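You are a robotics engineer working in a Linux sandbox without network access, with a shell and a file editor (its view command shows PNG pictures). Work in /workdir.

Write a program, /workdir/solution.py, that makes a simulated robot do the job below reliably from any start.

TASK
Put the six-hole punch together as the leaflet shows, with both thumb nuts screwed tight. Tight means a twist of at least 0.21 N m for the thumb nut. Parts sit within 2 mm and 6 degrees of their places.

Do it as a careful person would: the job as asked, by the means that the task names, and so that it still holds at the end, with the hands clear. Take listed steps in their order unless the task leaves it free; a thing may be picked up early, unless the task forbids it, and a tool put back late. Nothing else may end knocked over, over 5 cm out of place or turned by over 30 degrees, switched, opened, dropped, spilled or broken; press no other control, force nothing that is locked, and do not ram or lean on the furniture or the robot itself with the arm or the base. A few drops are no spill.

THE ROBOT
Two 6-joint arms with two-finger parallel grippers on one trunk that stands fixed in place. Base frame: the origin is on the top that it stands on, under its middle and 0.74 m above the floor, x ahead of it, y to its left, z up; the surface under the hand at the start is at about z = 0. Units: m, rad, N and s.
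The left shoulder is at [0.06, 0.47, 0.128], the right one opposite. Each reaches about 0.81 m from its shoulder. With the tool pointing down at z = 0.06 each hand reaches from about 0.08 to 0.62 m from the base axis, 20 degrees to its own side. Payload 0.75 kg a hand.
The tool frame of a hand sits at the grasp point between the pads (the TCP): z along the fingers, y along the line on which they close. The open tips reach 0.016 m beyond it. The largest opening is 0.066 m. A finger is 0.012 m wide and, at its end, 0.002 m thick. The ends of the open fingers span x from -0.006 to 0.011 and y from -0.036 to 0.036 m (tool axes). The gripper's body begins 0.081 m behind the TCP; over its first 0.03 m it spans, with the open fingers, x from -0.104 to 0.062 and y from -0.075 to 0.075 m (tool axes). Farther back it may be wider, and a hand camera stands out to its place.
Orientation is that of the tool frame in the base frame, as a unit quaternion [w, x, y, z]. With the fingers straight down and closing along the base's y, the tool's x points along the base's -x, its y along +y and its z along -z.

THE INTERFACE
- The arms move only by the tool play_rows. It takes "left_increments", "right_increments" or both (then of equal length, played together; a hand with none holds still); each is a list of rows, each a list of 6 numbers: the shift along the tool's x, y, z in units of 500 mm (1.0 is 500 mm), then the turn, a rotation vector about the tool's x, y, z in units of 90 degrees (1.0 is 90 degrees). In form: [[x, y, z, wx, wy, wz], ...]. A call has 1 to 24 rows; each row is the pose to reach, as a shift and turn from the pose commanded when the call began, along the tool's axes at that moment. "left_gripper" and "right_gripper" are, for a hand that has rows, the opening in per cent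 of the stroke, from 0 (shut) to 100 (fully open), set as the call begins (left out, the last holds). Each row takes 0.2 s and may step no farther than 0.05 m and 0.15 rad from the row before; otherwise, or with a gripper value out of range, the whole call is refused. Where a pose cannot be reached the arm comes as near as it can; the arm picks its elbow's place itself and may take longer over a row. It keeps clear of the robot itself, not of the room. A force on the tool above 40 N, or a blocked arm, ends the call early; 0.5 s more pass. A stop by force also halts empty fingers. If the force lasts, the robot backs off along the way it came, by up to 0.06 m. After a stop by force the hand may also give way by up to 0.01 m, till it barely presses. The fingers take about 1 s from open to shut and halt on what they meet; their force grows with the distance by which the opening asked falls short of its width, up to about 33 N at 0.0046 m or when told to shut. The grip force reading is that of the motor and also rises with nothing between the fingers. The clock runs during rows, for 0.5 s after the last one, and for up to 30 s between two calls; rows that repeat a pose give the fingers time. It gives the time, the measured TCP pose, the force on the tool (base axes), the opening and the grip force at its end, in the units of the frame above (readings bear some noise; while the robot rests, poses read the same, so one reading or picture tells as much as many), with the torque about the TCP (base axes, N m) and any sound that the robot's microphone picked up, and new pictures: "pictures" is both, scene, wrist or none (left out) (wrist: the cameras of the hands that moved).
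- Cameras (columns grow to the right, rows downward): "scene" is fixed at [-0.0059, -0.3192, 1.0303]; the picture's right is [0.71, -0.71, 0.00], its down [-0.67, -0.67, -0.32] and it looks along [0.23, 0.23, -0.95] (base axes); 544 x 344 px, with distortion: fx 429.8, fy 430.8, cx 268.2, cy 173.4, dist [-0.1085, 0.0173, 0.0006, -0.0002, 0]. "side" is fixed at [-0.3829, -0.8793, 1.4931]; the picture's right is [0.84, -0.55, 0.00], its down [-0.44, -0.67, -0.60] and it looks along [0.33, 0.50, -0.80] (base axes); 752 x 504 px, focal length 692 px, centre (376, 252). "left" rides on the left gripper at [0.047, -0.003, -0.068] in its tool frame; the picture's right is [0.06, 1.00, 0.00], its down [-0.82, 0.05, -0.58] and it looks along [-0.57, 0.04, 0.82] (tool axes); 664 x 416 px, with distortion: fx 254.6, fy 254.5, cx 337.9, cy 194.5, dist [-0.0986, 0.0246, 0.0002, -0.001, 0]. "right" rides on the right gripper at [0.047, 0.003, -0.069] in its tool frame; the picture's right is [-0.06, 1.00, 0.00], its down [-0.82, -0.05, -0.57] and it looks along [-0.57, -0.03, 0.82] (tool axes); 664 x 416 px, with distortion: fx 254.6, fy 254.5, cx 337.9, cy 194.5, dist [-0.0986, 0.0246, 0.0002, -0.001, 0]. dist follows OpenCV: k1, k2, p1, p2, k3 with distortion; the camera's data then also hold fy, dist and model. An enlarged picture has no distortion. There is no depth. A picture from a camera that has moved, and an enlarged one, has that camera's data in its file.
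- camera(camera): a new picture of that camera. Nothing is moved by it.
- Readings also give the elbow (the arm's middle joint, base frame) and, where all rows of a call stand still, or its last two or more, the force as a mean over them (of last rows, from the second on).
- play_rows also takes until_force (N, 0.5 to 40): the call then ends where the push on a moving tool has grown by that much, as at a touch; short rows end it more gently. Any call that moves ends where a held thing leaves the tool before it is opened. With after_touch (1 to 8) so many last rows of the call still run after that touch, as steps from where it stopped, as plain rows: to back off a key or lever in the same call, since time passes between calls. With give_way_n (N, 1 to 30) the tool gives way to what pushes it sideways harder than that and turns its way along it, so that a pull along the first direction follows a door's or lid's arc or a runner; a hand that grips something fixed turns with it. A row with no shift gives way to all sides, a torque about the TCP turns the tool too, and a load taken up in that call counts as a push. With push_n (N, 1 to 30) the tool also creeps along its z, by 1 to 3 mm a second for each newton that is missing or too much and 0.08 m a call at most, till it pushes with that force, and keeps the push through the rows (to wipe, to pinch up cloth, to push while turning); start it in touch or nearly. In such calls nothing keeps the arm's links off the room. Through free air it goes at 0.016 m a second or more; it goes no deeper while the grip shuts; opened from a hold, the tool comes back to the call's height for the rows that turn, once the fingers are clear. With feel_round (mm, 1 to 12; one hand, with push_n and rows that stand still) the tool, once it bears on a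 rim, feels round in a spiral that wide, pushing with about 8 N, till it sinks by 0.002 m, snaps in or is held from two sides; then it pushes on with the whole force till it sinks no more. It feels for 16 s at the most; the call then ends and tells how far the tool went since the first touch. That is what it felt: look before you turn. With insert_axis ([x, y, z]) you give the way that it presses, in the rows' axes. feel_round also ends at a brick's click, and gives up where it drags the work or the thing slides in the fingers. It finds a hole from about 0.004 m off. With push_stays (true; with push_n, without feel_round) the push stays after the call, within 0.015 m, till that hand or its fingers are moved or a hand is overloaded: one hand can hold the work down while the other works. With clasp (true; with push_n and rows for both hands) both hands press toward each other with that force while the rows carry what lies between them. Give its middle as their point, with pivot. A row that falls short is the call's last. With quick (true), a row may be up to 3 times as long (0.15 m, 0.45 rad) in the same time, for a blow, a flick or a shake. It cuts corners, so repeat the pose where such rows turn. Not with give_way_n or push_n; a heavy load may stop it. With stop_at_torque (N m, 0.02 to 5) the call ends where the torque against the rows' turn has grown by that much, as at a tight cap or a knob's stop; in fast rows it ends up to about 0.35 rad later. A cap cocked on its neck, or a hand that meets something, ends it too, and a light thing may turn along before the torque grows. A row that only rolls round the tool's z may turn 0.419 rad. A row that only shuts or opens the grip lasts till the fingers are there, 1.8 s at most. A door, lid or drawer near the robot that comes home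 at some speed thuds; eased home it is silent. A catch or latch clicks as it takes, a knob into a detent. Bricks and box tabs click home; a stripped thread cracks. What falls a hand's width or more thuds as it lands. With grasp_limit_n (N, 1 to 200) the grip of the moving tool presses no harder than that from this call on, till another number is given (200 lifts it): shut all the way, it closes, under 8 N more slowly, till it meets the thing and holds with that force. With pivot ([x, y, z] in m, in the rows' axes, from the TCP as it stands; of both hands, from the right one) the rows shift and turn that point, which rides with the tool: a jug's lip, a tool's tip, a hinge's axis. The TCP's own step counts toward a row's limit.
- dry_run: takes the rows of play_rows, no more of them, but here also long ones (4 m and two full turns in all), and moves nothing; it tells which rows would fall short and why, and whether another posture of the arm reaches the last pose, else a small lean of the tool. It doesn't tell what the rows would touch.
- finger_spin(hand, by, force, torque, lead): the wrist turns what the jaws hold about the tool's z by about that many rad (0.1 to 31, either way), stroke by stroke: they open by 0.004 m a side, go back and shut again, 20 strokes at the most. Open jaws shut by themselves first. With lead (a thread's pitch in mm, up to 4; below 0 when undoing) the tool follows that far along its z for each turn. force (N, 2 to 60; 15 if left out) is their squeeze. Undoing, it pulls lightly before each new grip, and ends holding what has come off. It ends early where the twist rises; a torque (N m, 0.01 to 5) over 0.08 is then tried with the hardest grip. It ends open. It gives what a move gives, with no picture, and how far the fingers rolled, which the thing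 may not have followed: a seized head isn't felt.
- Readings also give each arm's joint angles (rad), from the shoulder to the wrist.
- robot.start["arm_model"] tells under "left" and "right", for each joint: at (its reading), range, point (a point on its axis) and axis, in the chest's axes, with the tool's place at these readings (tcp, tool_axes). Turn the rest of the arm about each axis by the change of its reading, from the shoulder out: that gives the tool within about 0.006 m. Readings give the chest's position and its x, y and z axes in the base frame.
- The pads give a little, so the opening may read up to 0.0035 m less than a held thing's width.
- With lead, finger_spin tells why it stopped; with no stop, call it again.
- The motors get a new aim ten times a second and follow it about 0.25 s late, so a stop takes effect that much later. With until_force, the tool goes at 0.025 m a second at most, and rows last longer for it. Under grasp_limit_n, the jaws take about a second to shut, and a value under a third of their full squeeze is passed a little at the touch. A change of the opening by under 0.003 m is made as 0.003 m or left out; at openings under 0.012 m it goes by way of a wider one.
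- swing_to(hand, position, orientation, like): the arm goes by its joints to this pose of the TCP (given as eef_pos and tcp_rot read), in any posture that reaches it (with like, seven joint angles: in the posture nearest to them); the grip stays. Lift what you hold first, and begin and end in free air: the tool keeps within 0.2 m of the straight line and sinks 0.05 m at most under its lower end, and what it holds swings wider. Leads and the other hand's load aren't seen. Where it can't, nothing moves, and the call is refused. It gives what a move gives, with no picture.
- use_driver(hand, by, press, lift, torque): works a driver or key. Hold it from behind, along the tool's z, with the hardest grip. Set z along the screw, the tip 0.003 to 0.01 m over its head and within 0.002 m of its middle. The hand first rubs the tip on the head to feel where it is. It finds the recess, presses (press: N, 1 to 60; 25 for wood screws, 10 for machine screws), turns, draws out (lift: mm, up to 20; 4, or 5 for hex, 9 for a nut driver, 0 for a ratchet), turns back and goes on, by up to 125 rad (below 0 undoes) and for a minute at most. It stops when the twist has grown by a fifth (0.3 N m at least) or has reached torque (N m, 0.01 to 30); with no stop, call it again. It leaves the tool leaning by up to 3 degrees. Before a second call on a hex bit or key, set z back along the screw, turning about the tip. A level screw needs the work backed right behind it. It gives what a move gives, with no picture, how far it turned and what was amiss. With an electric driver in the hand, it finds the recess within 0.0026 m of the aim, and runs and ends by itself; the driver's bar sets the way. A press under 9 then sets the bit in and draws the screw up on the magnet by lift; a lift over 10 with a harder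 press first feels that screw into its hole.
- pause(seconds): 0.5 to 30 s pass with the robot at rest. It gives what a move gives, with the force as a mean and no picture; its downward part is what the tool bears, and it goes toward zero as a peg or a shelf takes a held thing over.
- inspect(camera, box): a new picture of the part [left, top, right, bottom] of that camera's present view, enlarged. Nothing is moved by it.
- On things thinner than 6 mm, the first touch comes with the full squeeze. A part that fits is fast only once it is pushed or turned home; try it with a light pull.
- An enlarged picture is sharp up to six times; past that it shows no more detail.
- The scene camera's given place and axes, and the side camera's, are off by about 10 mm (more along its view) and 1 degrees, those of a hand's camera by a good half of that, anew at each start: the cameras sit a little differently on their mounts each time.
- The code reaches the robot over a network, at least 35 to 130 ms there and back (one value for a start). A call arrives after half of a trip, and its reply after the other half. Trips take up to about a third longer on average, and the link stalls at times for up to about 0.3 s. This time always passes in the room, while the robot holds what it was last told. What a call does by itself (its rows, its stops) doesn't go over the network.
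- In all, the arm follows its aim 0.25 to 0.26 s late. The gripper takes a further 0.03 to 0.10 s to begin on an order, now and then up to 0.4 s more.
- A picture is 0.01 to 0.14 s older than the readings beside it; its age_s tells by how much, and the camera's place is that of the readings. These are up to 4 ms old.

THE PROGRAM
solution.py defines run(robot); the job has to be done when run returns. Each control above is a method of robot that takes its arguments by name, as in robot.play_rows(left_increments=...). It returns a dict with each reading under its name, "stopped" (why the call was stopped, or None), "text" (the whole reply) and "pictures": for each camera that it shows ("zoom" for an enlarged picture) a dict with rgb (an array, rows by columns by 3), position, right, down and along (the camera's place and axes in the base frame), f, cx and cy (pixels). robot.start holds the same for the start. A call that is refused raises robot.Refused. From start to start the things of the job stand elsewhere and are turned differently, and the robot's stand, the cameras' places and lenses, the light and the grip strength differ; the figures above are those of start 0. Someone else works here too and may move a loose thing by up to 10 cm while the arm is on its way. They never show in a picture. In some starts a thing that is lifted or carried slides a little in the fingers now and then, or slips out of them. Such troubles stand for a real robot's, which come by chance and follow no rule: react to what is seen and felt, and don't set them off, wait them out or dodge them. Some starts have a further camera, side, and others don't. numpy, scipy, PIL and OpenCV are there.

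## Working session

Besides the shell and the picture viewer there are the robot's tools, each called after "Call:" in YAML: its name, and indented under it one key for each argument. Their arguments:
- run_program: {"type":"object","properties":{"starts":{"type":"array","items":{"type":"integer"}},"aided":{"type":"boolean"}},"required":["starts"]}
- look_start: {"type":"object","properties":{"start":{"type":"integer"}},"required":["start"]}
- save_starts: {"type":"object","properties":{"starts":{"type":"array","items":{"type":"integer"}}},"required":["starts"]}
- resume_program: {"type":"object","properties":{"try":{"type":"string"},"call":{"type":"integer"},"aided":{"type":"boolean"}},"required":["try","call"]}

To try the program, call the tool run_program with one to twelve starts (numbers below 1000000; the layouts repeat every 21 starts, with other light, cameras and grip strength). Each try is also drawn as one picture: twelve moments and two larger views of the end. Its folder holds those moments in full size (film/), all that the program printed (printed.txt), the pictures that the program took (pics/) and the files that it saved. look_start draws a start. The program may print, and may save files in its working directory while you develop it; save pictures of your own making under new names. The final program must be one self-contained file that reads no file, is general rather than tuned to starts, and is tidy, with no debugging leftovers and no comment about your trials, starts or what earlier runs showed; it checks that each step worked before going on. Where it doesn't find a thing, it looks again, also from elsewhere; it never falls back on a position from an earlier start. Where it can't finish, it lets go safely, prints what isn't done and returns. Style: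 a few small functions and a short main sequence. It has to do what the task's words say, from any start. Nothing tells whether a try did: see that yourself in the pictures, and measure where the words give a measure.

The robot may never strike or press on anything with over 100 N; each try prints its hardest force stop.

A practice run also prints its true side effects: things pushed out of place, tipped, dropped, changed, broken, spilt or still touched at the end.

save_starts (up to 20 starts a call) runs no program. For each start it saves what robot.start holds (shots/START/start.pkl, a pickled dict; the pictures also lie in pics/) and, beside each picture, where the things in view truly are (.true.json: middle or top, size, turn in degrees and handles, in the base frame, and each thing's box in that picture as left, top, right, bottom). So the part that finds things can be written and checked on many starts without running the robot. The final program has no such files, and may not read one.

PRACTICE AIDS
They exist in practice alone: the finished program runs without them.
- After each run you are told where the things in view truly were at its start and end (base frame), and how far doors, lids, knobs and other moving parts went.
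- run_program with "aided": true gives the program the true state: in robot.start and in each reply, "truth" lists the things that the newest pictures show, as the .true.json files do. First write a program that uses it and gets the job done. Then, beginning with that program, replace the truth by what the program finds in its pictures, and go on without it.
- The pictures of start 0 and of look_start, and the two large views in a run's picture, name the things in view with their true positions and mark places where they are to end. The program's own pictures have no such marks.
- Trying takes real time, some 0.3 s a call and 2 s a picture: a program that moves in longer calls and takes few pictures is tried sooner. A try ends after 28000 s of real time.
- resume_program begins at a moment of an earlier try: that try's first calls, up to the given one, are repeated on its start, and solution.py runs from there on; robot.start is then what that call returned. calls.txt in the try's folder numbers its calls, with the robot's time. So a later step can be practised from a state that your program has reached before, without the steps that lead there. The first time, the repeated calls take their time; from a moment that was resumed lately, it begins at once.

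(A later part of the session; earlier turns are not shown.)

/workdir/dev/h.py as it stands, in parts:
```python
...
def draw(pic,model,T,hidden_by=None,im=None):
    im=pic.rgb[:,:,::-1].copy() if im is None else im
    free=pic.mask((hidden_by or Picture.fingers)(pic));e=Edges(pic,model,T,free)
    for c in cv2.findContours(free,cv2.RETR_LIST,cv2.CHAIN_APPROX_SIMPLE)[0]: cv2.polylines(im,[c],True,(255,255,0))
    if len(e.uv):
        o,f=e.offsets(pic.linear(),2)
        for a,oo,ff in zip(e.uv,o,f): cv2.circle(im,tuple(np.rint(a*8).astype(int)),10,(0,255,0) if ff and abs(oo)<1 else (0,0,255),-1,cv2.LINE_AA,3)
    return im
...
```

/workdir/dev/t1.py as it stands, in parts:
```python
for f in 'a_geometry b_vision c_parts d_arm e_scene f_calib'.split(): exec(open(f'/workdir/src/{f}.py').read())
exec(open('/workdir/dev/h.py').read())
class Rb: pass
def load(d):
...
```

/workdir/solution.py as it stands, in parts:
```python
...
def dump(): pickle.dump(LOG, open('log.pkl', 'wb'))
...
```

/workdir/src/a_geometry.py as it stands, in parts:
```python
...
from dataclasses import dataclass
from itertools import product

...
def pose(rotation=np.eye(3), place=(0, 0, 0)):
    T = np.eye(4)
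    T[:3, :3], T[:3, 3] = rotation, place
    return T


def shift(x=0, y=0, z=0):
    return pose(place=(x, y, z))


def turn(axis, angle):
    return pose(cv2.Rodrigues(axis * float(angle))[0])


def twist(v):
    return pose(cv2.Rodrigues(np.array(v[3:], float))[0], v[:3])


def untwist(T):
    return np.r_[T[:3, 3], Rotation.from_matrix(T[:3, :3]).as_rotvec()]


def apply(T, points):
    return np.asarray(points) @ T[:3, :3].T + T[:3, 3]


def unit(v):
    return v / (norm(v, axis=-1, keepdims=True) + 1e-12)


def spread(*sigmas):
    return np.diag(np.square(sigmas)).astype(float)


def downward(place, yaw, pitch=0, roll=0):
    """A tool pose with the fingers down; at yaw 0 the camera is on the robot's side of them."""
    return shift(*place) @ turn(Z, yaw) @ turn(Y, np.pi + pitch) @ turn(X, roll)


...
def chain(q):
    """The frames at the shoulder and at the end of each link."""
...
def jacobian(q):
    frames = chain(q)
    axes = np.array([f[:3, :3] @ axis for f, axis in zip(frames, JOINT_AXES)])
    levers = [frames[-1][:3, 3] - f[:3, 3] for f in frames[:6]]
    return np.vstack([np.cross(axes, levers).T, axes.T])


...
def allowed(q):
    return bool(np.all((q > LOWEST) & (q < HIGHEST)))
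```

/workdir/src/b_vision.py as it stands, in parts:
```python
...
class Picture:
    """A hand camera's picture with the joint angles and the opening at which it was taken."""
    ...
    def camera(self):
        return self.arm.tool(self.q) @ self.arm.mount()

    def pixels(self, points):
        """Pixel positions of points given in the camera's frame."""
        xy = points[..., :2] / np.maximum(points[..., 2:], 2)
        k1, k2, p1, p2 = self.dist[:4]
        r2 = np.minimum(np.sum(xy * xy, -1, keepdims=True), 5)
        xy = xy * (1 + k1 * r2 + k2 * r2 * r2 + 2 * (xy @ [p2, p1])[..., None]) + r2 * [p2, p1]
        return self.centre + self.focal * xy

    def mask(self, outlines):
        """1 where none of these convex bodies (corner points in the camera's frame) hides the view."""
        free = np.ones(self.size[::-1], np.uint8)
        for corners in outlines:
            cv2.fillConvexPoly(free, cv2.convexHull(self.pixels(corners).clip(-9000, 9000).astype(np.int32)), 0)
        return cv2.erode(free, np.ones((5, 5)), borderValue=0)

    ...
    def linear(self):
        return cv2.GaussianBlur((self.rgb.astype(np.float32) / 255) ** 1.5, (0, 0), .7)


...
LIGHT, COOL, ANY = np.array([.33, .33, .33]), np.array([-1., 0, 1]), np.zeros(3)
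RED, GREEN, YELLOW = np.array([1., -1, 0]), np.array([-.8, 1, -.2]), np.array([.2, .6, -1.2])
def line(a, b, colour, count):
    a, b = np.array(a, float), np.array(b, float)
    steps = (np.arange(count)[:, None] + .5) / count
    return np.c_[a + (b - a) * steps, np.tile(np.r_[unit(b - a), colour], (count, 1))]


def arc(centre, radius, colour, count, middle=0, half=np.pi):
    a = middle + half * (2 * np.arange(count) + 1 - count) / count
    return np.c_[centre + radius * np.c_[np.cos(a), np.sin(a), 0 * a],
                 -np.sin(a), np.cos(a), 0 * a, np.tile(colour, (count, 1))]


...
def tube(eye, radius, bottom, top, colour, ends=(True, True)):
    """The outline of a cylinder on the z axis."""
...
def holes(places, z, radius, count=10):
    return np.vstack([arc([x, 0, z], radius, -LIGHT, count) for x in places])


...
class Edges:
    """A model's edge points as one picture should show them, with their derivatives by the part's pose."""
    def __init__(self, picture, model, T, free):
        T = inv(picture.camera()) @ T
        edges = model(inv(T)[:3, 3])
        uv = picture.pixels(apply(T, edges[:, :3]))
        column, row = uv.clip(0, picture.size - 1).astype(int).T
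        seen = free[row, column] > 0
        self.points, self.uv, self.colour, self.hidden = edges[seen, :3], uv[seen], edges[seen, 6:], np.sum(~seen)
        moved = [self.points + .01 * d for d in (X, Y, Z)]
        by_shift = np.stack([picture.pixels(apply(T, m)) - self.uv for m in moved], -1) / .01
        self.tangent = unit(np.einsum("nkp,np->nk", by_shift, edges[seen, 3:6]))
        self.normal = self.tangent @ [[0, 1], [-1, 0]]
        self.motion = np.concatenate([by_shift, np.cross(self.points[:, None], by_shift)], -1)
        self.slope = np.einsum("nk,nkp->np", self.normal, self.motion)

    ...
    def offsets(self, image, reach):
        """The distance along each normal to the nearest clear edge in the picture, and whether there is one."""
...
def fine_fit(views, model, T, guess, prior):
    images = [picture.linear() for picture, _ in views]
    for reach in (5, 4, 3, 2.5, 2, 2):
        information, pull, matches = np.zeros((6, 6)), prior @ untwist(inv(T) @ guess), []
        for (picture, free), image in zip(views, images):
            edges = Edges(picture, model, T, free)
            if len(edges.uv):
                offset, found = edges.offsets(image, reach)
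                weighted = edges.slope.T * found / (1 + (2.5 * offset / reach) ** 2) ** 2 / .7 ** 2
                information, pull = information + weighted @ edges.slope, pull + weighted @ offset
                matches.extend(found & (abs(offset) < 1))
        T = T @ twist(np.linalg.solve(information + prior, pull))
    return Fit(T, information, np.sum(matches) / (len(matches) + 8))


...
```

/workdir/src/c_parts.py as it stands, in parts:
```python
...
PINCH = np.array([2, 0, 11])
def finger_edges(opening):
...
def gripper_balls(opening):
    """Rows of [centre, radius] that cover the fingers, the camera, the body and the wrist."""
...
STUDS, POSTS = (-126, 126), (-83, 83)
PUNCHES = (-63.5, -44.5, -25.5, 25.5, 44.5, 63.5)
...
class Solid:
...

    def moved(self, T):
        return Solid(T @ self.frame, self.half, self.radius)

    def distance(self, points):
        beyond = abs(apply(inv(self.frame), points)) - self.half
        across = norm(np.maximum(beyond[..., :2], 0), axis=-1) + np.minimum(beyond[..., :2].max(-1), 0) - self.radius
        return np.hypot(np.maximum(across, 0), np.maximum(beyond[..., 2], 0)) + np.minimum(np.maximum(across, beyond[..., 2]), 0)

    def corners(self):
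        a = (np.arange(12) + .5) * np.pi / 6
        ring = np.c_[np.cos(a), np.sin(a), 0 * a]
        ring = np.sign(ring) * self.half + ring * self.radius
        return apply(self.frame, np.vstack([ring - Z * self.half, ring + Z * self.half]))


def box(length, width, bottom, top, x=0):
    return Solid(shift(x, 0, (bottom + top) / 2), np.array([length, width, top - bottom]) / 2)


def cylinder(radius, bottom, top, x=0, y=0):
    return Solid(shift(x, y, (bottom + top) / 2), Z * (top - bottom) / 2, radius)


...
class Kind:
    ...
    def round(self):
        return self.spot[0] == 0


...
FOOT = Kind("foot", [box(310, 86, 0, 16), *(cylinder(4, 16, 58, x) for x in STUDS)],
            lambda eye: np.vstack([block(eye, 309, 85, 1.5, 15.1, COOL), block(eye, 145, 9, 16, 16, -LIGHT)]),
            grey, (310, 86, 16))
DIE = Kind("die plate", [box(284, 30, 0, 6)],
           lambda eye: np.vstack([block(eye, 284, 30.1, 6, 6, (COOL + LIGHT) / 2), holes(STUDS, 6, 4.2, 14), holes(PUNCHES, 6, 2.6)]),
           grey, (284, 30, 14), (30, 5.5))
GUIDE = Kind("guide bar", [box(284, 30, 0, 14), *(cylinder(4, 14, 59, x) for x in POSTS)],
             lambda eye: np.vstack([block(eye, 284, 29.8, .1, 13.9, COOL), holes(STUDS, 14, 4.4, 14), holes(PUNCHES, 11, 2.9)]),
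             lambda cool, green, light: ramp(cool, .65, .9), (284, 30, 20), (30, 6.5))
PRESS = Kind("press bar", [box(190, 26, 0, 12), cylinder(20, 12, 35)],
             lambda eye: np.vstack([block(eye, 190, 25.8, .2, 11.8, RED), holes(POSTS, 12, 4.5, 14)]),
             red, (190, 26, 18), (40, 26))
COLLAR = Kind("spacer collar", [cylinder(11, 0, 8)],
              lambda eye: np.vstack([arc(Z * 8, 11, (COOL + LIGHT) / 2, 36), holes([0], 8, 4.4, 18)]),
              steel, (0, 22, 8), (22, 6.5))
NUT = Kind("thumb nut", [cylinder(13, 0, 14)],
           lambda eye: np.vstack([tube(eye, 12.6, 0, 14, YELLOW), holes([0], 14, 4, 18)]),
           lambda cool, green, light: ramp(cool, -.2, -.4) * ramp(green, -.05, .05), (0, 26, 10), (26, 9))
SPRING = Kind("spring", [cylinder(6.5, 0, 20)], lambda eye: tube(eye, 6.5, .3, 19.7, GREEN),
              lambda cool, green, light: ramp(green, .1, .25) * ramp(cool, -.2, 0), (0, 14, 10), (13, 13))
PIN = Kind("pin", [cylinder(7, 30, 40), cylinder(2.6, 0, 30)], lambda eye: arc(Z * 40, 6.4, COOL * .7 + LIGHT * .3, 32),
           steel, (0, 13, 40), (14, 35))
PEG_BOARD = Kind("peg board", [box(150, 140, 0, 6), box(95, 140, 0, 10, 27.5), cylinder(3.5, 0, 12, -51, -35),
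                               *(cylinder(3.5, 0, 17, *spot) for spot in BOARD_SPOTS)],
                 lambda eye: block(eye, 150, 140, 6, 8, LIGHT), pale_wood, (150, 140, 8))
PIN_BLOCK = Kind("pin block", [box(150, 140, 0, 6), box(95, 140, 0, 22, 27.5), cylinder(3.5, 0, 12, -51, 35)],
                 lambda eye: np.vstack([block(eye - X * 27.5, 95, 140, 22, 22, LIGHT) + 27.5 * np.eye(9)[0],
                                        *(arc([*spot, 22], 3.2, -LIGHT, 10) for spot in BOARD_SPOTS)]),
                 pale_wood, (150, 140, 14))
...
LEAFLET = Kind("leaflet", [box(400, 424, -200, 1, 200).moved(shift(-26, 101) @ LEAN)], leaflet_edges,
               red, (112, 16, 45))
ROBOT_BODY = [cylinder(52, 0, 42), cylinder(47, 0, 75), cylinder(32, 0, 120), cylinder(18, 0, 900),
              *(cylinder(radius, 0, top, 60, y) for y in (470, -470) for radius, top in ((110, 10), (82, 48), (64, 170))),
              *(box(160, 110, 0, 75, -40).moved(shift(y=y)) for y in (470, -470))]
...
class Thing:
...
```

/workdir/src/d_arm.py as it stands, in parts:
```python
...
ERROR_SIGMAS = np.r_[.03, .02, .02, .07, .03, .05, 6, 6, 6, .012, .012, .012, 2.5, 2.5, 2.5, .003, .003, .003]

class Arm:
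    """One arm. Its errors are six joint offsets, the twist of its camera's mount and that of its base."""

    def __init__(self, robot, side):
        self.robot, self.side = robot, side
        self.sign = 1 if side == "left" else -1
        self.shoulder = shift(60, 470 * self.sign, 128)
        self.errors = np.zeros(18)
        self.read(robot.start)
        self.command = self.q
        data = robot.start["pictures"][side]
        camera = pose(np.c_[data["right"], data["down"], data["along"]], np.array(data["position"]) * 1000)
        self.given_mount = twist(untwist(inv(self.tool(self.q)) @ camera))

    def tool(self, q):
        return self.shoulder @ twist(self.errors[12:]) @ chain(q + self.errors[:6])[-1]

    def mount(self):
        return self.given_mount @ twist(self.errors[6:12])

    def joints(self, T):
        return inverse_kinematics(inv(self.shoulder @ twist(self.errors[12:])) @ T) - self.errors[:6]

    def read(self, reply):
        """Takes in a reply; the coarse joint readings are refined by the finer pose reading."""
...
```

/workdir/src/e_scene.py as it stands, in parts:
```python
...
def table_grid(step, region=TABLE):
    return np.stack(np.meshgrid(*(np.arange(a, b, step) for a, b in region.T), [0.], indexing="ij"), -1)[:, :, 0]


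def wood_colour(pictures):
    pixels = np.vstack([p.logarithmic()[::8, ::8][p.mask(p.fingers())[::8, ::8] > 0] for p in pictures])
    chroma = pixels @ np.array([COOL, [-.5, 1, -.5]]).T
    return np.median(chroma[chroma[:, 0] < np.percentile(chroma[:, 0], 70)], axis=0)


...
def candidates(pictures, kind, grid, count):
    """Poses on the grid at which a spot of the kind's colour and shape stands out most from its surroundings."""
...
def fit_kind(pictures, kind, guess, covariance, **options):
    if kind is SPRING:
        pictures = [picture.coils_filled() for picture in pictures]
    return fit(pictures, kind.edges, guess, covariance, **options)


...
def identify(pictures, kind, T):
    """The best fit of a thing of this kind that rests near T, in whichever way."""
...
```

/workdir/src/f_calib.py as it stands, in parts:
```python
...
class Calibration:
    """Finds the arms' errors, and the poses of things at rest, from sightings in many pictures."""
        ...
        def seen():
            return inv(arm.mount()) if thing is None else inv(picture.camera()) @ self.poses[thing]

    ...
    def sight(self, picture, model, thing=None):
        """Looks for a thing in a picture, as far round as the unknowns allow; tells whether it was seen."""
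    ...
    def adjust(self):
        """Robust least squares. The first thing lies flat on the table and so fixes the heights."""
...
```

View /workdir/v/a.png

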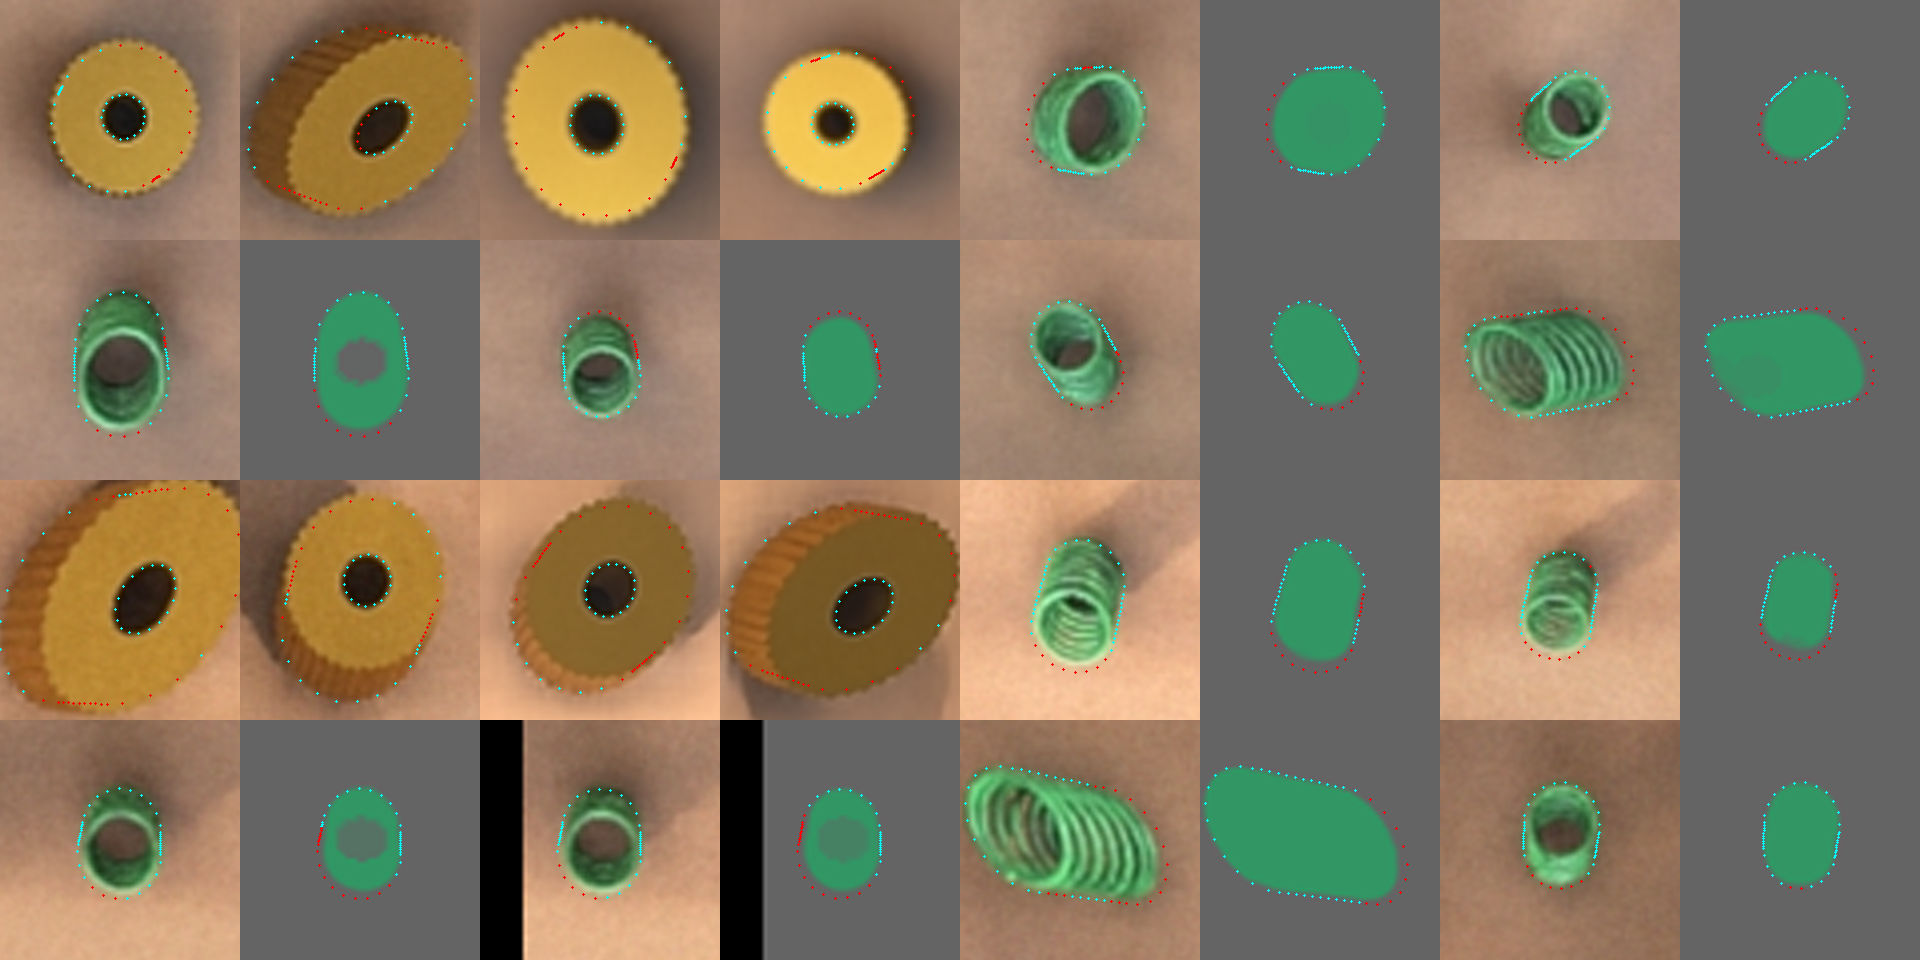

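```bash
cd /workdir; python3 - <<'E'
s=open('src/c_parts.py').read()
s=s.replace("cylinder(13, 0, 14)","cylinder(14, 0, 14)").replace("tube(eye, 12.6, 0, 14, YELLOW), holes([0], 14, 4, 18)","tube(eye, 13.6, 0, 14, YELLOW), holes([0], 14, 3.9, 18)").replace("(0, 26, 10), (26, 9)","(0, 28, 10), (28, 9)")
s=s.replace("tube(eye, 6.5, .3, 19.7, GREEN)","tube(eye, 6.25, .7, 19.3, GREEN)")
a=s.index("    def corners(self):\n        a = ");b=s.index("def box(")
s=s[:a]+'''    def corners(self):
        rim = (arc(0 * Z, self.radius, ANY, 16)[:, :2] if self.radius else
               self.half[:2] * list(product(np.linspace(-1, 1, 2 + int(self.half[0] / 10)), (-1, 1))))
        return apply(self.frame, [(*xy, z) for xy in rim for z in (-self.half[2], self.half[2])])


'''+s[b:]
open('src/c_parts.py','w').write(s)
s=open('src/b_vision.py').read()
s=s.replace('''            cv2.fillConvexPoly(free, cv2.convexHull(self.pixels(corners).clip(-9000, 9000).astype(np.int32)), 0)
''','''            uv = self.pixels(corners[corners[:, 2] > 2]).clip(-20000, 20000).astype(np.int32)
            if len(uv):
                cv2.fillConvexPoly(free, cv2.convexHull(uv), 0)
''')
s=s.replace('''        self.slope = np''','''        self.tolerance = 1 + .08 * picture.focal[0] / norm(apply(T, self.points), axis=1)
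        self.slope = np''')
s=s.replace('''                offset, found = edges.offsets(image, reach)
                weighted = edges.slope.T * found / (1 + (2.5 * offset / reach) ** 2) ** 2 / .7 ** 2
''','''                offset, found = edges.offsets(image, round(reach * np.median(edges.tolerance)))
                misfit = offset / edges.tolerance
                weighted = edges.slope.T * found / (1 + (2.5 * misfit / reach) ** 2) ** 2 / (.7 * edges.tolerance) ** 2
''').replace("matches.extend(found & (abs(offset) < 1))","matches.extend(found & (abs(misfit) < 1))").replace("(5, 4, 3, 2.5, 2, 2)","(4.5, 3.5, 3, 2.5, 2, 2)")
open('src/b_vision.py','w').write(s)
s=open('dev/h.py').read()
s=s.replace("o,f=e.offsets(pic.linear(),2)","o,f=e.offsets(pic.linear(),round(2*np.median(e.tolerance)));o=o/e.tolerance")
open('dev/h.py','w').write(s)

s=open('src/d_arm.py').read()
s=s.replace('''

class Arm:''','''ROW_UNITS = np.r_[500, 500, 500, np.full(3, np.pi / 2)]
SOFTNESS = np.array([.7, .7, 1.5, 2.5, 2.5, 2.5]) / 1000


class Setback(Exception):
    """Something did not go as planned."""


def slack(q):
    """How far each joint sags from its command, and how far round that its friction holds it."""
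    elbow, wrist = (frame[:2, 3] @ [np.cos(q[0]), np.sin(q[0])] for frame in chain(q)[2:4])
    sag = .003 + 18e-6 * elbow + 35e-6 * wrist
    return np.array([0, sag, .005, 0, .001, 0]), np.array([.003, .8 * sag, .007, .0035, .0035, .004])


def between(a, b, step=40):
    """Joint angles from a on to b, so many that the tool moves by a step at most from one to the next."""
    motions = np.array([jacobian(a + (b - a) * t) @ (b - a) for t in np.linspace(0, 1, 5)])
    count = int(max(norm(motions[:, :3], axis=1).max(), norm(motions[:, 3:], axis=1).max() * 320) / step) + 1
    return [a + (b - a) * (k + 1) / count for k in range(count)]


class Arm:''')
s=s.replace('''        data = robot.start["pictures"][side]
''','''        data = robot.start["pictures"][side]
        self.lens = Picture(data, self)
''')
s=s.rstrip()+'''

    def play(self, commands, opening=None, step=40, **options):
        """Commands these joint angles one after the other."""
        path = [q for a, b in zip([self.command, *commands], commands) for q in between(a, b, step)]
        if opening is not None:
            options[self.side + "_gripper"] = float(np.clip(opening / .66, 0, 100))
        for piece in (path[k:k + 20] for k in range(0, len(path), 20)):
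            origin = inv(chain(self.command)[-1])
            options[self.side + "_increments"] = [(untwist(origin @ chain(q)[-1]) / ROW_UNITS).tolist() for q in piece]
            stopped = self.read(self.robot.play_rows(**options))["stopped"]
            self.command = piece[-1]
            if stopped:
                self.swing(self.q - slack(self.q)[0])
                raise Setback(f"the {self.side} arm was stopped: {stopped}")

    def swing(self, command):
        """Gives the command outright, where rows give it only as a change."""
        T = self.shoulder @ chain(command)[-1]
        like = np.insert(command * [-self.sign, 1, 1, -self.sign, 1, -self.sign], 2, 0)
        self.read(self.robot.swing_to(hand=self.side, position=(T[:3, 3] / 1000).tolist(), like=like.tolist(),
                                      orientation=np.roll(Rotation.from_matrix(T[:3, :3]).as_quat(), 1).tolist()))
        self.command = command

    def follow(self, goals, extra=0, **options):
        """Goes through joint goals, leading each joint by its friction, and rests without that lead."""
        commands = []
        for last, goal in zip([self.q, *goals], goals):
            sag, friction = slack(goal)
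            lead = friction * np.tanh((goal - last) / SOFTNESS) + extra - sag
            commands += [last + lead, goal + lead]
        self.play([*commands, commands[-1], commands[-1], goal - sag], **options)

    def glide(self, T, step=8, **options):
        """Moves the tool along a straight line."""
        start = self.tool(self.q)
        way = untwist(inv(start) @ T)
        count = 1 + int(norm(way[:3]) / 20)
        goals = [self.joints(start @ twist(way * (k + 1) / count)) for k in range(count)]
        if not np.isfinite(goals).all():
            raise Setback("a pose is out of reach")
        self.follow(goals, step=step, **options)

    def settle(self, T, tolerances, point=PINCH, hovering=False):
        """Nudges the joints till a point of the tool is where pose T has it; a hovering shoulder is left as it is."""
        goal, extra = self.joints(T), np.zeros((2, 6))
        motion = jacobian(goal)
        motion[:3] += np.cross(motion[3:].T, T[:3, :3] @ point).T
        motion = motion / np.array(tolerances)[:, None]
        moving = np.array([1, not hovering, 1, 1, 1, 1])
        for _ in range(8):
            before, error = self.q, motion @ ((goal - self.q) * moving)
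            if abs(error).max() < 1:
                return
            step = np.linalg.lstsq(np.vstack([motion * moving, np.eye(6) / .004]), np.r_[error, np.zeros(6)], rcond=None)[0]
            way, pushed = (np.int_(step > 0), np.arange(6)), np.tanh(abs(step) / SOFTNESS)
            self.follow([before + step], extra[way] * pushed)
            extra[way] += .7 * pushed * (before + step - self.q)

    def grip(self, opening, **options):
        self.play([self.command] * 4, opening, **options)

    def look(self, points=None):
        """A picture: of the whole view, or enlarged round these points."""
        if points is None:
            return Picture(self.robot.camera(camera=self.side)["pictures"][self.side], self)
        uv = self.lens.pixels(apply(inv(self.tool(self.q) @ self.mount()), points))
        half = np.clip(max((np.ptp(uv, axis=0) + 40) / self.lens.size), .2, 1) * self.lens.size / 2
        middle = np.clip((uv.min(0) + uv.max(0)) / 2, half, self.lens.size - half)
        return self.zoom(np.r_[middle - half, middle + half])

    def zoom(self, frame):
        return Picture(self.robot.inspect(camera=self.side, box=[int(v) for v in frame])["pictures"]["zoom"], self)


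'''
open('src/d_arm.py','w').write(s)
E
cat > src/g_plan.py <<'E'
# ---------------------------------------------------------------- planning

def clearance(T, balls, solids):
    """The least distance between balls that ride with a tool at T and the solids."""
    points = apply(T, balls[:, :3])
    low, high = points.min(0) - 60, points.max(0) + 60
    near = (s for s in solids if np.all(s.bounds[0] < high) and np.all(s.bounds[1] > low))
    return min([np.min(points[:, 2] - balls[:, 3]) + 5, *(np.min(s.distance(points) - balls[:, 3]) for s in near)])


def grasp(kind, pitch):
    """The tool's pose in the frame of a part that it holds."""
    return downward(Z * kind.grip[1], 0, pitch) @ shift(*-PINCH)


def symmetries(kind, upright=True):
    return [turn(Z, yaw) for yaw in np.linspace(0, 2 * np.pi, 24 if kind.round and upright else 2, endpoint=False)]


def merit(arm, T, rise, balls, solids):
    """How well the arm can come down on a tool pose from so far above it."""
    low, high = arm.joints(T), arm.joints(shift(z=rise) @ T)
    if not (allowed(low) and allowed(high)) or T[2, 2] > -.4:
        return -np.inf
    gap = clearance(T, balls, solids)
    strain = 4 * max(0, .8 - high[2]) + 3 * max(0, .5 - low[4]) + 2 * max(0, abs(low[5]) - 2.3) + .15 * abs(low[5]) + .5 * abs(low[3])
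    return min(gap, 5) + 3 * min(gap, 0) - strain - norm(T[:2, 3] - arm.shoulder[:2, 3]) / 150


def raised(arm, q, rise):
    """The same posture with the wrist swung up round the shoulder, which is always in reach."""
    T, wrist = arm.tool(q), chain(q)[3][:3, 3]
    inward = np.sqrt(max(wrist @ wrist - (wrist[2] + rise) ** 2, 0)) - norm(wrist[:2])
    return arm.joints(shift(*unit(wrist[:2]) * inward * (q[2] < 1), rise) @ T)


def routes(arm, goal):
    """Ways to a joint goal as lists of waypoints, the low and short ones first."""
    for height, detour in product((0, 90, 125, 170, 230), (None, 300, 400)):
        ends = [raised(arm, q, max(0, height - arm.tool(q)[2, 3])) for q in (arm.q, goal)]
        if detour:
            middle = arm.tool((ends[0] + ends[1]) / 2)
            middle[:3, 3] = detour - 50, arm.sign * (550 - detour), max(height, middle[2, 3])
            ends.insert(1, arm.joints(middle))
        if all(allowed(q) for q in ends[:-1] if q is not ends[0]) and np.isfinite(ends).all():
            yield ends + [goal]


def route(arm, goal, balls, solids):
    """The first way that keeps well clear, or else the clearest."""
    ends = [arm.tool(q) for q in (arm.q, goal)]
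    tight = [clearance(T, balls, solids) for T in ends]
    best, most = None, -np.inf
    for waypoints in routes(arm, goal):
        spare = np.inf
        for T in (arm.tool(q) for a, b in zip([arm.q, *waypoints], waypoints) for q in between(a, b, 15)):
            needed = min(22, *(gap - 2 + .3 * norm((T - end)[:2] @ [[90, 0], [0, 0], [0, 0], [0, 1]]) for gap, end in zip(tight, ends)))
            spare = min(spare, clearance(T, balls, solids) - needed)
            if spare < most:
                break
        if spare > most:
            best, most = waypoints, spare
        if most > 0:
            break
    if most < -18:
        raise Setback(f"the {arm.side} arm has no clear way")
    return best


E
python3 - <<'E'
s=open('/workdir/src/c_parts.py').read()
s=s.replace('''    def moved(self, T):''','''    @cached_property
    def bounds(self):
        return self.corners().min(0), self.corners().max(0)

    def moved(self, T):''')
open('/workdir/src/c_parts.py','w').write(s)
s=open('/workdir/src/a_geometry.py').read()
s=s.replace("from itertools","from functools import cached_property\nfrom itertools")
open('/workdir/src/a_geometry.py','w').write(s)
E
cat > src/h_bench.py <<'E'
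# ---------------------------------------------------------------- the bench and what is on it

# Tool poses of the left arm, mirrored for the right one: x, y, z, yaw, pitch and roll, the last three in degrees.
PARKED = (300, 380, 250, 30, 0, 0)
SURVEY_VIEWS = [(290, 360, 270, 90, 25, 0), (220, 170, 270, 90, 25, 0), (210, 130, 250, 90, 0, 0), (110, 200, 270, 0, 25, 0),
                (370, 200, 250, 0, -15, 0), (330, 190, 250, 0, 0, 0), (280, 130, 270, 0, 25, 0)]
CALIBRATION_VIEWS = [(230, 40, 160, 0, 10, 0), (300, 80, 160, -50, 20, 0), (250, 20, 150, -90, 0, 10), (200, 60, 140, -30, -15, -15),
                     (300, 70, 140, 20, 5, 15), (270, 110, 150, 60, 0, -10), (250, 60, 140, 100, -10, 0), (270, 80, 160, 150, 5, -15)]
HALVES, FINGERTIPS = ((0, 0, 350, 219), (314, 0, 664, 219)), (182, 70, 494, 265)
COUNTS = {DIE: 1, GUIDE: 1, PRESS: 1, COLLAR: 2, NUT: 2, SPRING: 6, PIN: 6}


def view_pose(arm, view):
    x, y, z, yaw, pitch, roll = view
    return downward((x, y * arm.sign, z), *np.radians([-yaw * arm.sign, pitch, -roll * arm.sign]))


class Bench:
    """The arms, and the things as they were last seen."""

    def __init__(self, robot):
        self.arms = [Arm(robot, "left"), Arm(robot, "right")]
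        self.things = []

    def all(self, kind, fitted=None):
        return [t for t in self.things if t.kind is kind and fitted in (None, t.fitted)]

    def solids(self, *without):
        return ROBOT_BODY + [solid for thing in self.things if thing not in without for solid in thing.solids()]

    def surface(self, step):
        """A grid over the table that rises over the boards."""
        grid = table_grid(step)
        for solid in (s for t in self.all(PEG_BOARD) + self.all(PIN_BLOCK) for s in t.solids()[:2]):
            grid[solid.distance(grid * [1, 1, 0] + 3 * Z) < 0, 2] = 2 * solid.half[2]
        return grid

    def travel(self, arm, T, held=None, opening=None):
        """Takes the tool to a pose by a clear way, with the other arm parked."""
        other = self.arms[arm is self.arms[0]]
        if not other.parked:
            other.parked = True
            self.park(other)
        self.move(arm, T, held, opening)
        arm.parked = False

    def park(self, arm):
        self.move(arm, view_pose(arm, PARKED))
        arm.parked = True

    def move(self, arm, T, held=None, opening=None):
        goal, balls = arm.joints(T), gripper_balls(max(arm.opening, opening or 0))
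        if not np.isfinite(goal).all():
            raise Setback("a pose is out of reach")
        if held:
            points = apply(inv(arm.tool(arm.q)), held.corners())
            balls = np.vstack([balls, np.c_[points, np.zeros(len(points))]])
        other = self.arms[arm is self.arms[0]]
        hand = cylinder(120, 20, 400).moved(shift(*other.tool(other.q)[:3, 3]))
        waypoints = route(arm, goal, balls, self.solids(held) + [hand])
        grip = held and inv(arm.tool(arm.q)) @ held.pose
        arm.follow([q for last, q in zip([arm.q, *waypoints], waypoints) if q is goal or abs(q - last).max() > .01], opening=opening)
        if held:
            held.pose = arm.tool(arm.q) @ grip

    def survey(self, arm):
        pictures = []
        for view in SURVEY_VIEWS:
            self.travel(arm, view_pose(arm, view), opening=66)
            pictures += [arm.zoom(half) for half in HALVES]
        return pictures

    def start(self):
        """Looks the bench over, calibrates both arms on the foot and the bars, and finds the parts."""
        for arm in self.arms:
            arm.swing(arm.joints(view_pose(arm, PARKED)))
            arm.parked = True
        wide, close, fingers = [], [], []
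        for arm in self.arms:
            for view, opening in zip(SURVEY_VIEWS, (24, 45, 62)):
                self.travel(arm, view_pose(arm, view), opening=opening)
                fingers.append(arm.zoom(FINGERTIPS))
            wide += self.survey(arm)
            arm.wood = wood_colour([picture for picture in wide if picture.arm is arm])
            for view in CALIBRATION_VIEWS:
                self.travel(arm, view_pose(arm, view))
                close.append(arm.look())
        self.calibrate(fingers, close, wide)
        self.find_parts(wide)

    def calibrate(self, fingers, close, wide):
        calibration = Calibration(self.arms, candidates(close, FOOT, table_grid(4), 1))
        for picture in fingers:
            calibration.sight(picture, lambda eye: finger_edges(picture.opening))
            calibration.adjust()
        for picture in close:
            calibration.sight(picture, FOOT.edges, 0)
            calibration.adjust()
        self.things = [Thing(FOOT, calibration.poses[0], True)]
        for kind in (PIN_BLOCK, PEG_BOARD, LEAFLET, GUIDE, DIE, PRESS):
            self.find(wide + close, kind, 1)
        marks = [thing for thing in self.things if thing.kind in (FOOT, DIE, GUIDE, PRESS, PIN_BLOCK)]
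        calibration.poses = [thing.pose for thing in marks]
        calibration.adjust()
        calibration.sightings = [s for s in calibration.sightings if s[1] is None]
        for (k, thing), picture in product(enumerate(marks), close + wide):
            edges = Edges(picture, thing.kind.edges, thing.pose, picture.mask(picture.fingers()))
            if len(edges.uv) > .7 * edges.hidden:
                calibration.sight(picture, thing.kind.edges, k)
        calibration.adjust()
        for thing, T in zip(marks, calibration.poses):
            thing.pose = T

    def find(self, pictures, kind, count):
        """Adds the likeliest things of a kind that the pictures show where nothing else is known to be."""
        known = self.solids()

        def vacant(T):
            return all(solid.distance(T[:3, 3] + Z * max(kind.spot[2], 4)) > 0 for solid in known)

        guesses = candidates(pictures, kind, self.surface(1.5) if kind.round else table_grid(4), count + (12 if kind.round else 4))
        fits = []
        for T in guesses:
            if sum(f.quality > .7 for f in fits) < count and vacant(T):
                fits.append(identify(pictures, kind, T))
        fits = sorted((f for f in fits if f.quality > .35 and vacant(f.pose)), key=lambda f: -f.quality)
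        self.things += [Thing(kind, f.pose) for f in fits[:count]]

    def find_parts(self, pictures):
        for kind, count in COUNTS.items():
            if len(self.all(kind)) < count:
                self.find(pictures, kind, count - len(self.all(kind)))

    def measure(self, pictures, thing, covariance):
        """Fits a thing where it is expected, leaving out what higher things hide."""
        level = thing.solids()[0].bounds[1][2] - 3
        corners = [s.corners() for other in self.things if other is not thing and other.kind is not LEAFLET
                   for s in other.solids() if s.bounds[1][2] > level and s.bounds[0][2] < pictures[0].camera()[2, 3]]
        return fit_kind(pictures, thing.kind, thing.pose, covariance,
                        hidden_by=lambda p: p.fingers() + [apply(inv(p.camera()), c) for c in corners])


E
cat > src/i_job.py <<'E'
# ---------------------------------------------------------------- the job

@dataclass
class Step:
    """Where parts of one kind go; the heights are those of their undersides, in the base part's frame."""
    kind: Kind
    base: Kind
    places: tuple
    clear: float   # above this the part is free to move sideways
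    entry: float   # here it must be on its mark
    seat: float


STEPS = [Step(DIE, FOOT, (0,), 58, 58, 16), Step(COLLAR, FOOT, STUDS, 58, 58, 22), Step(GUIDE, FOOT, (0,), 58, 58, 30),
         Step(NUT, FOOT, STUDS, 58, 58, 44), Step(SPRING, GUIDE, PUNCHES, 14, 14, 11), Step(PIN, GUIDE, PUNCHES, 31, 11, 1),
         Step(PRESS, GUIDE, (0,), 59, 59, 41)]
HOVER = 32


@dataclass
class Plan:
    arm: Arm
    part: Thing
    pick: np.ndarray   # the part's pose, turned so that the grasp suits it
    grasp: np.ndarray
    seat: np.ndarray   # the part's final pose in the base part's frame
    opening: float


def empty_places(bench, step):
    base = bench.all(step.base)[0].pose
    taken = [apply(inv(base), part.pose[:3, 3])[0] for part in bench.all(step.kind, fitted=True)]
    return [x for x in step.places if all(abs(x - other) > 9 for other in taken)]


def make_plan(bench, step, part):
    """The arm, grasp and place that leave the most room both where the part is and where it goes."""
    kind, base, solids = step.kind, bench.all(step.base)[0].pose, bench.solids(part)
    pitches = np.radians(range(-30, 31, 10) if part.upright else [-60, -55, -50, -45, -40, 40, 45, 50, 55, 60])
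    openings = [(kind.grip[0] + spare, gripper_balls(kind.grip[0] + spare), bonus) for spare, bonus in ((12, 0), (7, -1))]
    released = gripper_balls(kind.grip[0] + 4)
    plans = []
    for arm, pitch in product(bench.arms, pitches):
        G = grasp(kind, pitch)
        picks = [(merit(arm, part.pose @ S @ G, HOVER, balls, solids) + bonus, part.pose @ S, opening)
                 for S in symmetries(kind, part.upright) for opening, balls, bonus in openings]
        value, pick, opening = max(picks, key=lambda option: option[0])
        if value > -np.inf:
            x = min(empty_places(bench, step), key=lambda x: norm(apply(base, X * x) - arm.shoulder[:3, 3]) * (1 if kind in (COLLAR, NUT) else -1))
            for seat in (shift(x, 0, step.seat) @ S for S in symmetries(kind)):
                total = value + merit(arm, base @ seat @ G, step.clear - step.seat + 15, released, solids) - 3 * abs(pitch)
                plans.append((total, Plan(arm, part, pick, G, seat, opening)))
    total, plan = max(plans, key=lambda option: option[0], default=(-np.inf, None))
    if total < -25:
        raise Setback(f"no hand can take the {kind.name} where it is")
    return plan


def fetch(bench, plan):
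    """Looks at the part from close by, grips it and lifts it."""
    arm, part, kind = plan.arm, plan.part, plan.part.kind
    part.pose = plan.pick
    bench.travel(arm, shift(z=HOVER) @ part.pose @ plan.grasp, opening=plan.opening)
    picture = arm.look(part.corners() if kind.round else None)
    if not kind.round:
        doubt = spread(3, 3, 1.5, .002, .01, .01)
    else:
        doubt = spread(3, 3, .3 if kind is PIN else 1, .002, .002, .001) if part.upright else spread(1, 3, 3, .15, .02, .001)
    found = bench.measure([picture], part, doubt)
    if found.quality < .4:
        raise Setback(f"the {kind.name} is not where it was")
    part.pose = found.pose
    T = part.pose @ plan.grasp
    arm.glide(shift(z=14) @ T, 12)
    arm.settle(T, (.8, .8, 3, .01, .01, .01), hovering=True)
    arm.glide(T)
    arm.settle(T, (.8, .8, .8, .015, .015, .015))
    arm.grip(0)
    if abs(arm.opening - kind.grip[0] + 1) > 3.5:
        raise Setback(f"the fingers missed the {kind.name}")
    held = inv(arm.tool(arm.q)) @ part.pose
    held[1, 3] = 0
    arm.glide(shift(z=HOVER) @ T)
    part.pose = arm.tool(arm.q) @ held


def in_hand(bench, arm, part, picture):
    """The pose of the held part in the tool's frame."""
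    found = bench.measure([picture], part, spread(1.5, .3, 1.5, .005, .03, .001 if part.kind.round else .015))
    if found.quality < .3:
        raise Setback(f"the {part.kind.name} has slipped")
    part.pose = found.pose
    return inv(arm.tool(arm.q)) @ part.pose


def locate_base(bench, base, picture):
    found = bench.measure([picture], base, spread(2, 2, 1, .003, .003, .01))
    if found.quality < .4:
        raise Setback(f"the {base.kind.name} is not where it was")
    change = found.pose @ inv(base.pose)
    for thing in bench.things:
        if thing.fitted:
            thing.pose = change @ thing.pose


def insert(bench, step, plan):
    """Brings the held part over its place and lowers it."""
    arm, part, base = plan.arm, plan.part, bench.all(step.base)[0]
    held = inv(arm.tool(arm.q)) @ part.pose

    def tool_at(height):
        return base.pose @ shift(z=height - step.seat) @ plan.seat @ inv(held)

    def height():
        return (inv(base.pose) @ arm.tool(arm.q) @ held)[2, 3]

    bench.travel(arm, tool_at(step.clear + 14), held=part)
    whole = arm.look()
    held = in_hand(bench, arm, part, arm.look(part.corners()) if part.kind.round else whole)
    locate_base(bench, base, whole)
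    tolerances = (.3, .3, 3, .015, .015, .03) if part.kind.round else (.4, .4, 3, .006, .006, .002)
    arm.glide(tool_at(step.entry + 5))
    arm.settle(tool_at(step.entry - 1), tolerances, held[:3, 3], hovering=True)
    goal = arm.q.copy()
    goal[1] = arm.joints(tool_at(step.entry - 6))[1]
    arm.follow([goal], step=3)
    note("height", height())  # DEV
    if step.kind is NUT:
        return screw(bench, arm, part)
    arm.glide(tool_at(step.seat - 2), 5)
    note("height", height())  # DEV
    arm.look()  # DEV
    arm.grip(part.kind.grip[0] + 5)
    part.pose, part.fitted = base.pose @ plan.seat, True
    arm.glide(shift(z=30) @ arm.tool(arm.q))
    note("check", bench.measure([arm.look(part.corners() if part.kind.round else None)], part, spread(1, 1, 2, .02, .02, .005)).quality)  # DEV


def assemble(bench, step):
    while empty_places(bench, step):
        part = min(bench.all(step.kind, fitted=False), key=lambda p: p.upright)
        plan = make_plan(bench, step, part)
        fetch(bench, plan)
        insert(bench, step, plan)


def run(robot):
    bench = Bench(robot)
    bench.start()
    for step in STEPS:
        assemble(bench, step)
E
cat > dev/wrap.py <<'E'


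# ================================================================ DEV WRAPPER
import pickle, time, traceback, os, sys
np.set_printoptions(precision=2, suppress=True, linewidth=200)
CALLS, PICS, FITS = [0], [], []
def note(*a):
    with open('log.txt', 'a') as f: print('%4d' % CALLS[0], *[round(float(x), 2) if isinstance(x, float) else x for x in a], file=f)
def xyy(T): return np.r_[T[:3, 3], np.degrees(np.arctan2(T[1, 0], T[0, 0])), T[2, :2] * 1000].round(1)
def tw6(T): return (untwist(T) * [1, 1, 1, 1e3, 1e3, 1e3]).round(2)
class Spy:
    def __init__(s, robot): s.__dict__['r'] = robot; s.__dict__['last'] = None
    def __getattr__(s, k):
        v = getattr(s.r, k)
        if k in ('start', 'Refused'): return v
        def call(**a):
            CALLS[0] += 1; r = v(**a); s.__dict__['last'] = r
            extra = [l for l in r['text'].split('\n') if l.strip() and not l.startswith(('left', 'right', 'chest', 'time'))]
            if k not in ('camera', 'inspect', 'dry_run') and (extra or r.get('stopped')): note('  !', k, r.get('stopped'), str(extra)[:420])
            return r
        return call
_pinit = Picture.__init__
def _pi(s, data, arm):
    _pinit(s, data, arm); s.call = CALLS[0]
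Picture.__init__ = _pi
def draw(pic, model, T, hidden_by=None, im=None):
    im = pic.rgb[:, :, ::-1].copy() if im is None else im
    free = pic.mask((hidden_by or Picture.fingers)(pic)); e = Edges(pic, model, T, free)
    for c in cv2.findContours(free, cv2.RETR_LIST, cv2.CHAIN_APPROX_SIMPLE)[0]: cv2.polylines(im, [c], True, (255, 255, 0))
    if len(e.uv):
        o, f = e.offsets(pic.linear(), round(2 * np.median(e.tolerance))); o = o / e.tolerance
        for a, oo, ff in zip(e.uv, o, f): cv2.circle(im, tuple(np.rint(a * 8).astype(int)), 10, (0, 255, 0) if ff and abs(oo) < 1 else (0, 0, 255), -1, cv2.LINE_AA, 3)
    return im
KINDS = {k.name: k for k in list(globals().values()) if isinstance(k, Kind)}
def state(b): return dict(arms=[{k: v for k, v in a.__dict__.items() if k not in ('robot', 'lens')} for a in b.arms], things=[(t.kind.name, {k: v for k, v in t.__dict__.items() if k != 'kind'}) for t in b.things], call=CALLS[0])
def restore(b, s):
    for a, d in zip(b.arms, s['arms']): a.__dict__.update(d)
    b.things = []
    for n, d in s['things']: t = Thing(KINDS[n], None); t.__dict__.update(d); b.things.append(t)
def picdata(p): return {k: v for k, v in p.__dict__.items() if k not in ('arm', 'rgb')} | dict(side=p.arm.side, png=cv2.imencode('.png', p.rgb)[1])
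def wrap(owner, name):
    def deco(f):
        old = owner[name] if isinstance(owner, dict) else getattr(owner, name)
        def new(*a, **k): return f(old, *a, **k)
        owner.__setitem__(name, new) if isinstance(owner, dict) else setattr(owner, name, new)
    return deco
G = globals(); LASTFIT = []
@wrap(G, 'fit')
def _(old, pictures, model, guess, cov, hidden_by=Picture.fingers, **k):
    LASTFIT[:] = model, hidden_by
    return old(pictures, model, guess, cov, hidden_by, **k)
@wrap(Bench, 'measure')
def _(old, b, pictures, thing, cov, *a, **k):
    f = old(b, pictures, thing, cov, *a, **k); n = '%04d_%s' % (pictures[0].call, thing.kind.name.split()[0])
    note('  fit', thing.kind.name, 'q', f.quality, tw6(inv(thing.pose) @ f.pose)); os.makedirs('fits', exist_ok=True)
    cv2.imwrite('fits/%s.jpg' % n, draw(pictures[0], LASTFIT[0], f.pose, LASTFIT[1]), [1, 93])
    pickle.dump(dict(state=state(b), pics=[picdata(p) for p in pictures], thing=b.things.index(thing), cov=cov, pose=f.pose, quality=f.quality), open('fits/%s.pkl' % n, 'wb'))
    return f
@wrap(Bench, 'calibrate')
def _(old, b, *P):
    pickle.dump(dict(state=state(b), pics=[[picdata(p) for p in l] for l in P]), open('survey.pkl', 'wb')); t = time.time(); old(b, *P)
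    for a in b.arms: note('cal', a.side, a.errors * np.where(ERROR_SIGMAS < 1, 1000, 1), round(time.time() - t))
@wrap(Bench, 'find_parts')
def _(old, b, *a, **k):
    old(b, *a, **k)
    for kn in KINDS: note(' ', kn, *[str(xyy(t.pose)[:3 if t.kind.round else 4].round().astype(int)) + 'L' * (not t.upright) + 'F' * t.fitted for t in b.things if t.kind.name == kn])
@wrap(Arm, 'settle')
def _(old, a, T, tol, point=PINCH, hovering=False):
    c = CALLS[0]; r = old(a, T, tol, point, hovering); q = a.q.copy()
    if hovering: q[1] = a.joints(T)[1]
    N = a.tool(q); note('  settle', CALLS[0] - c, apply(N, point) - apply(T, point), tw6(N @ inv(T))[3:].round()); return r
@wrap(Arm, 'grip')
def _(old, a, o, **k):
    r = old(a, o, **k); note('  grip', o, a.opening, a.robot.last[a.side + '_gripper_force']); return r
@wrap(G, 'make_plan')
def _(old, b, step, *a):
    pickle.dump(state(b), open('state_%d.pkl' % CALLS[0], 'wb'))
    if STOP and STOP(b, step): raise SystemExit
    t = time.time(); p = old(b, step, *a)
    note('PLAN', step.kind.name, p.arm.side, 'pick', xyy(p.pick)[:4], 'pitch', round(np.degrees(np.arcsin(-p.grasp[0, 2]))), 'seat', xyy(p.seat)[[0, 3]], 'open', p.opening, '%.0fs' % (time.time() - t)); return p
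@wrap(Bench, 'start')
def _(old, b):
    if not RESUME: return old(b)
    s = pickle.load(open(RESUME, 'rb')); restore(b, s); CALLS[0] = s['call']
@wrap(G, 'run')
def _(old, robot):
    try: old(Spy(robot))
    except SystemExit: pass
    except Exception: note(traceback.format_exc()); print(traceback.format_exc()[-300:])
    note('END')
E
cat > build.py <<'E'
import sys,glob,re
src=''.join(open(f).read() for f in sorted(glob.glob('/workdir/src/*.py')))
if sys.argv[1:]==['final']:
    src=''.join(l for l in src.splitlines(True) if not l.rstrip().endswith('# DEV'))
else:
    o=dict(RESUME='None',STOP='None');o.update(a.split('=',1) for a in sys.argv[1:])
    src+=open('/workdir/dev/wrap.py').read()+''.join(f'{k} = {v}\n' for k,v in o.items())
compile(src,'solution.py','exec');open('/workdir/solution.py','w').write(src)
E
python3 build.py 'STOP=lambda b,s: s.kind is NUT'; cat > dev/fake.py <<'E'
# offline smoke test of the planner with a kinematic fake robot
exec(open('/workdir/solution.py').read());import os;os.chdir('/workdir/v')
class F:
    start=pickle.load(open('/workdir/shots/0/start.pkl','rb'))
b=Bench(F())
def play(a,c,opening=None,step=40,**k):
    path=[q for x,y in zip([a.command,*c],c) for q in between(x,y,step)];print(a.side,len(path),'rows',np.round([a.tool(q)[2,3] for q in c]));a.command=c[-1];a.q=c[-1]+slack(c[-1])[0]
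Arm.play=play
for a in b.arms:a.q=a.command=a.joints(view_pose(a,PARKED));a.parked=True
t=time.time()
for v in SURVEY_VIEWS+CALIBRATION_VIEWS: b.travel(b.arms[0],view_pose(b.arms[0],v))
print(time.time()-t)
E
export OMP_NUM_THREADS=1; python3 dev/fake.py
```

```text
left 16 rows [254. 274. 275. 275. 275. 275. 275.]
left 12 rows [274. 274. 278. 278. 278. 278. 278.]
left 10 rows [280. 261. 258. 258. 258. 258. 258.]
left 20 rows [259. 276. 275. 275. 275. 275. 275.]
left 13 rows [274. 256. 259. 259. 259. 259. 259.]
left 9 rows [255. 255. 259. 259. 259. 259. 259.]
left 10 rows [255. 275. 280. 280. 280. 280. 280.]
left 10 rows [271. 161. 172. 172. 172. 172. 172.]
left 14 rows [177. 177. 171. 171. 171. 171. 171.]
left 13 rows [166. 156. 163. 163. 163. 163. 163.]
left 17 rows [166. 154. 150. 150. 150. 150. 150.]
left 16 rows [146. 145. 153. 153. 153. 153. 153.]
left 14 rows [156. 164. 160. 160. 160. 160. 160.]
left 12 rows [155. 145. 151. 151. 151. 151. 151.]
left 15 rows [146. 165. 172. 172. 172. 172. 172.]
0.1761016845703125
```

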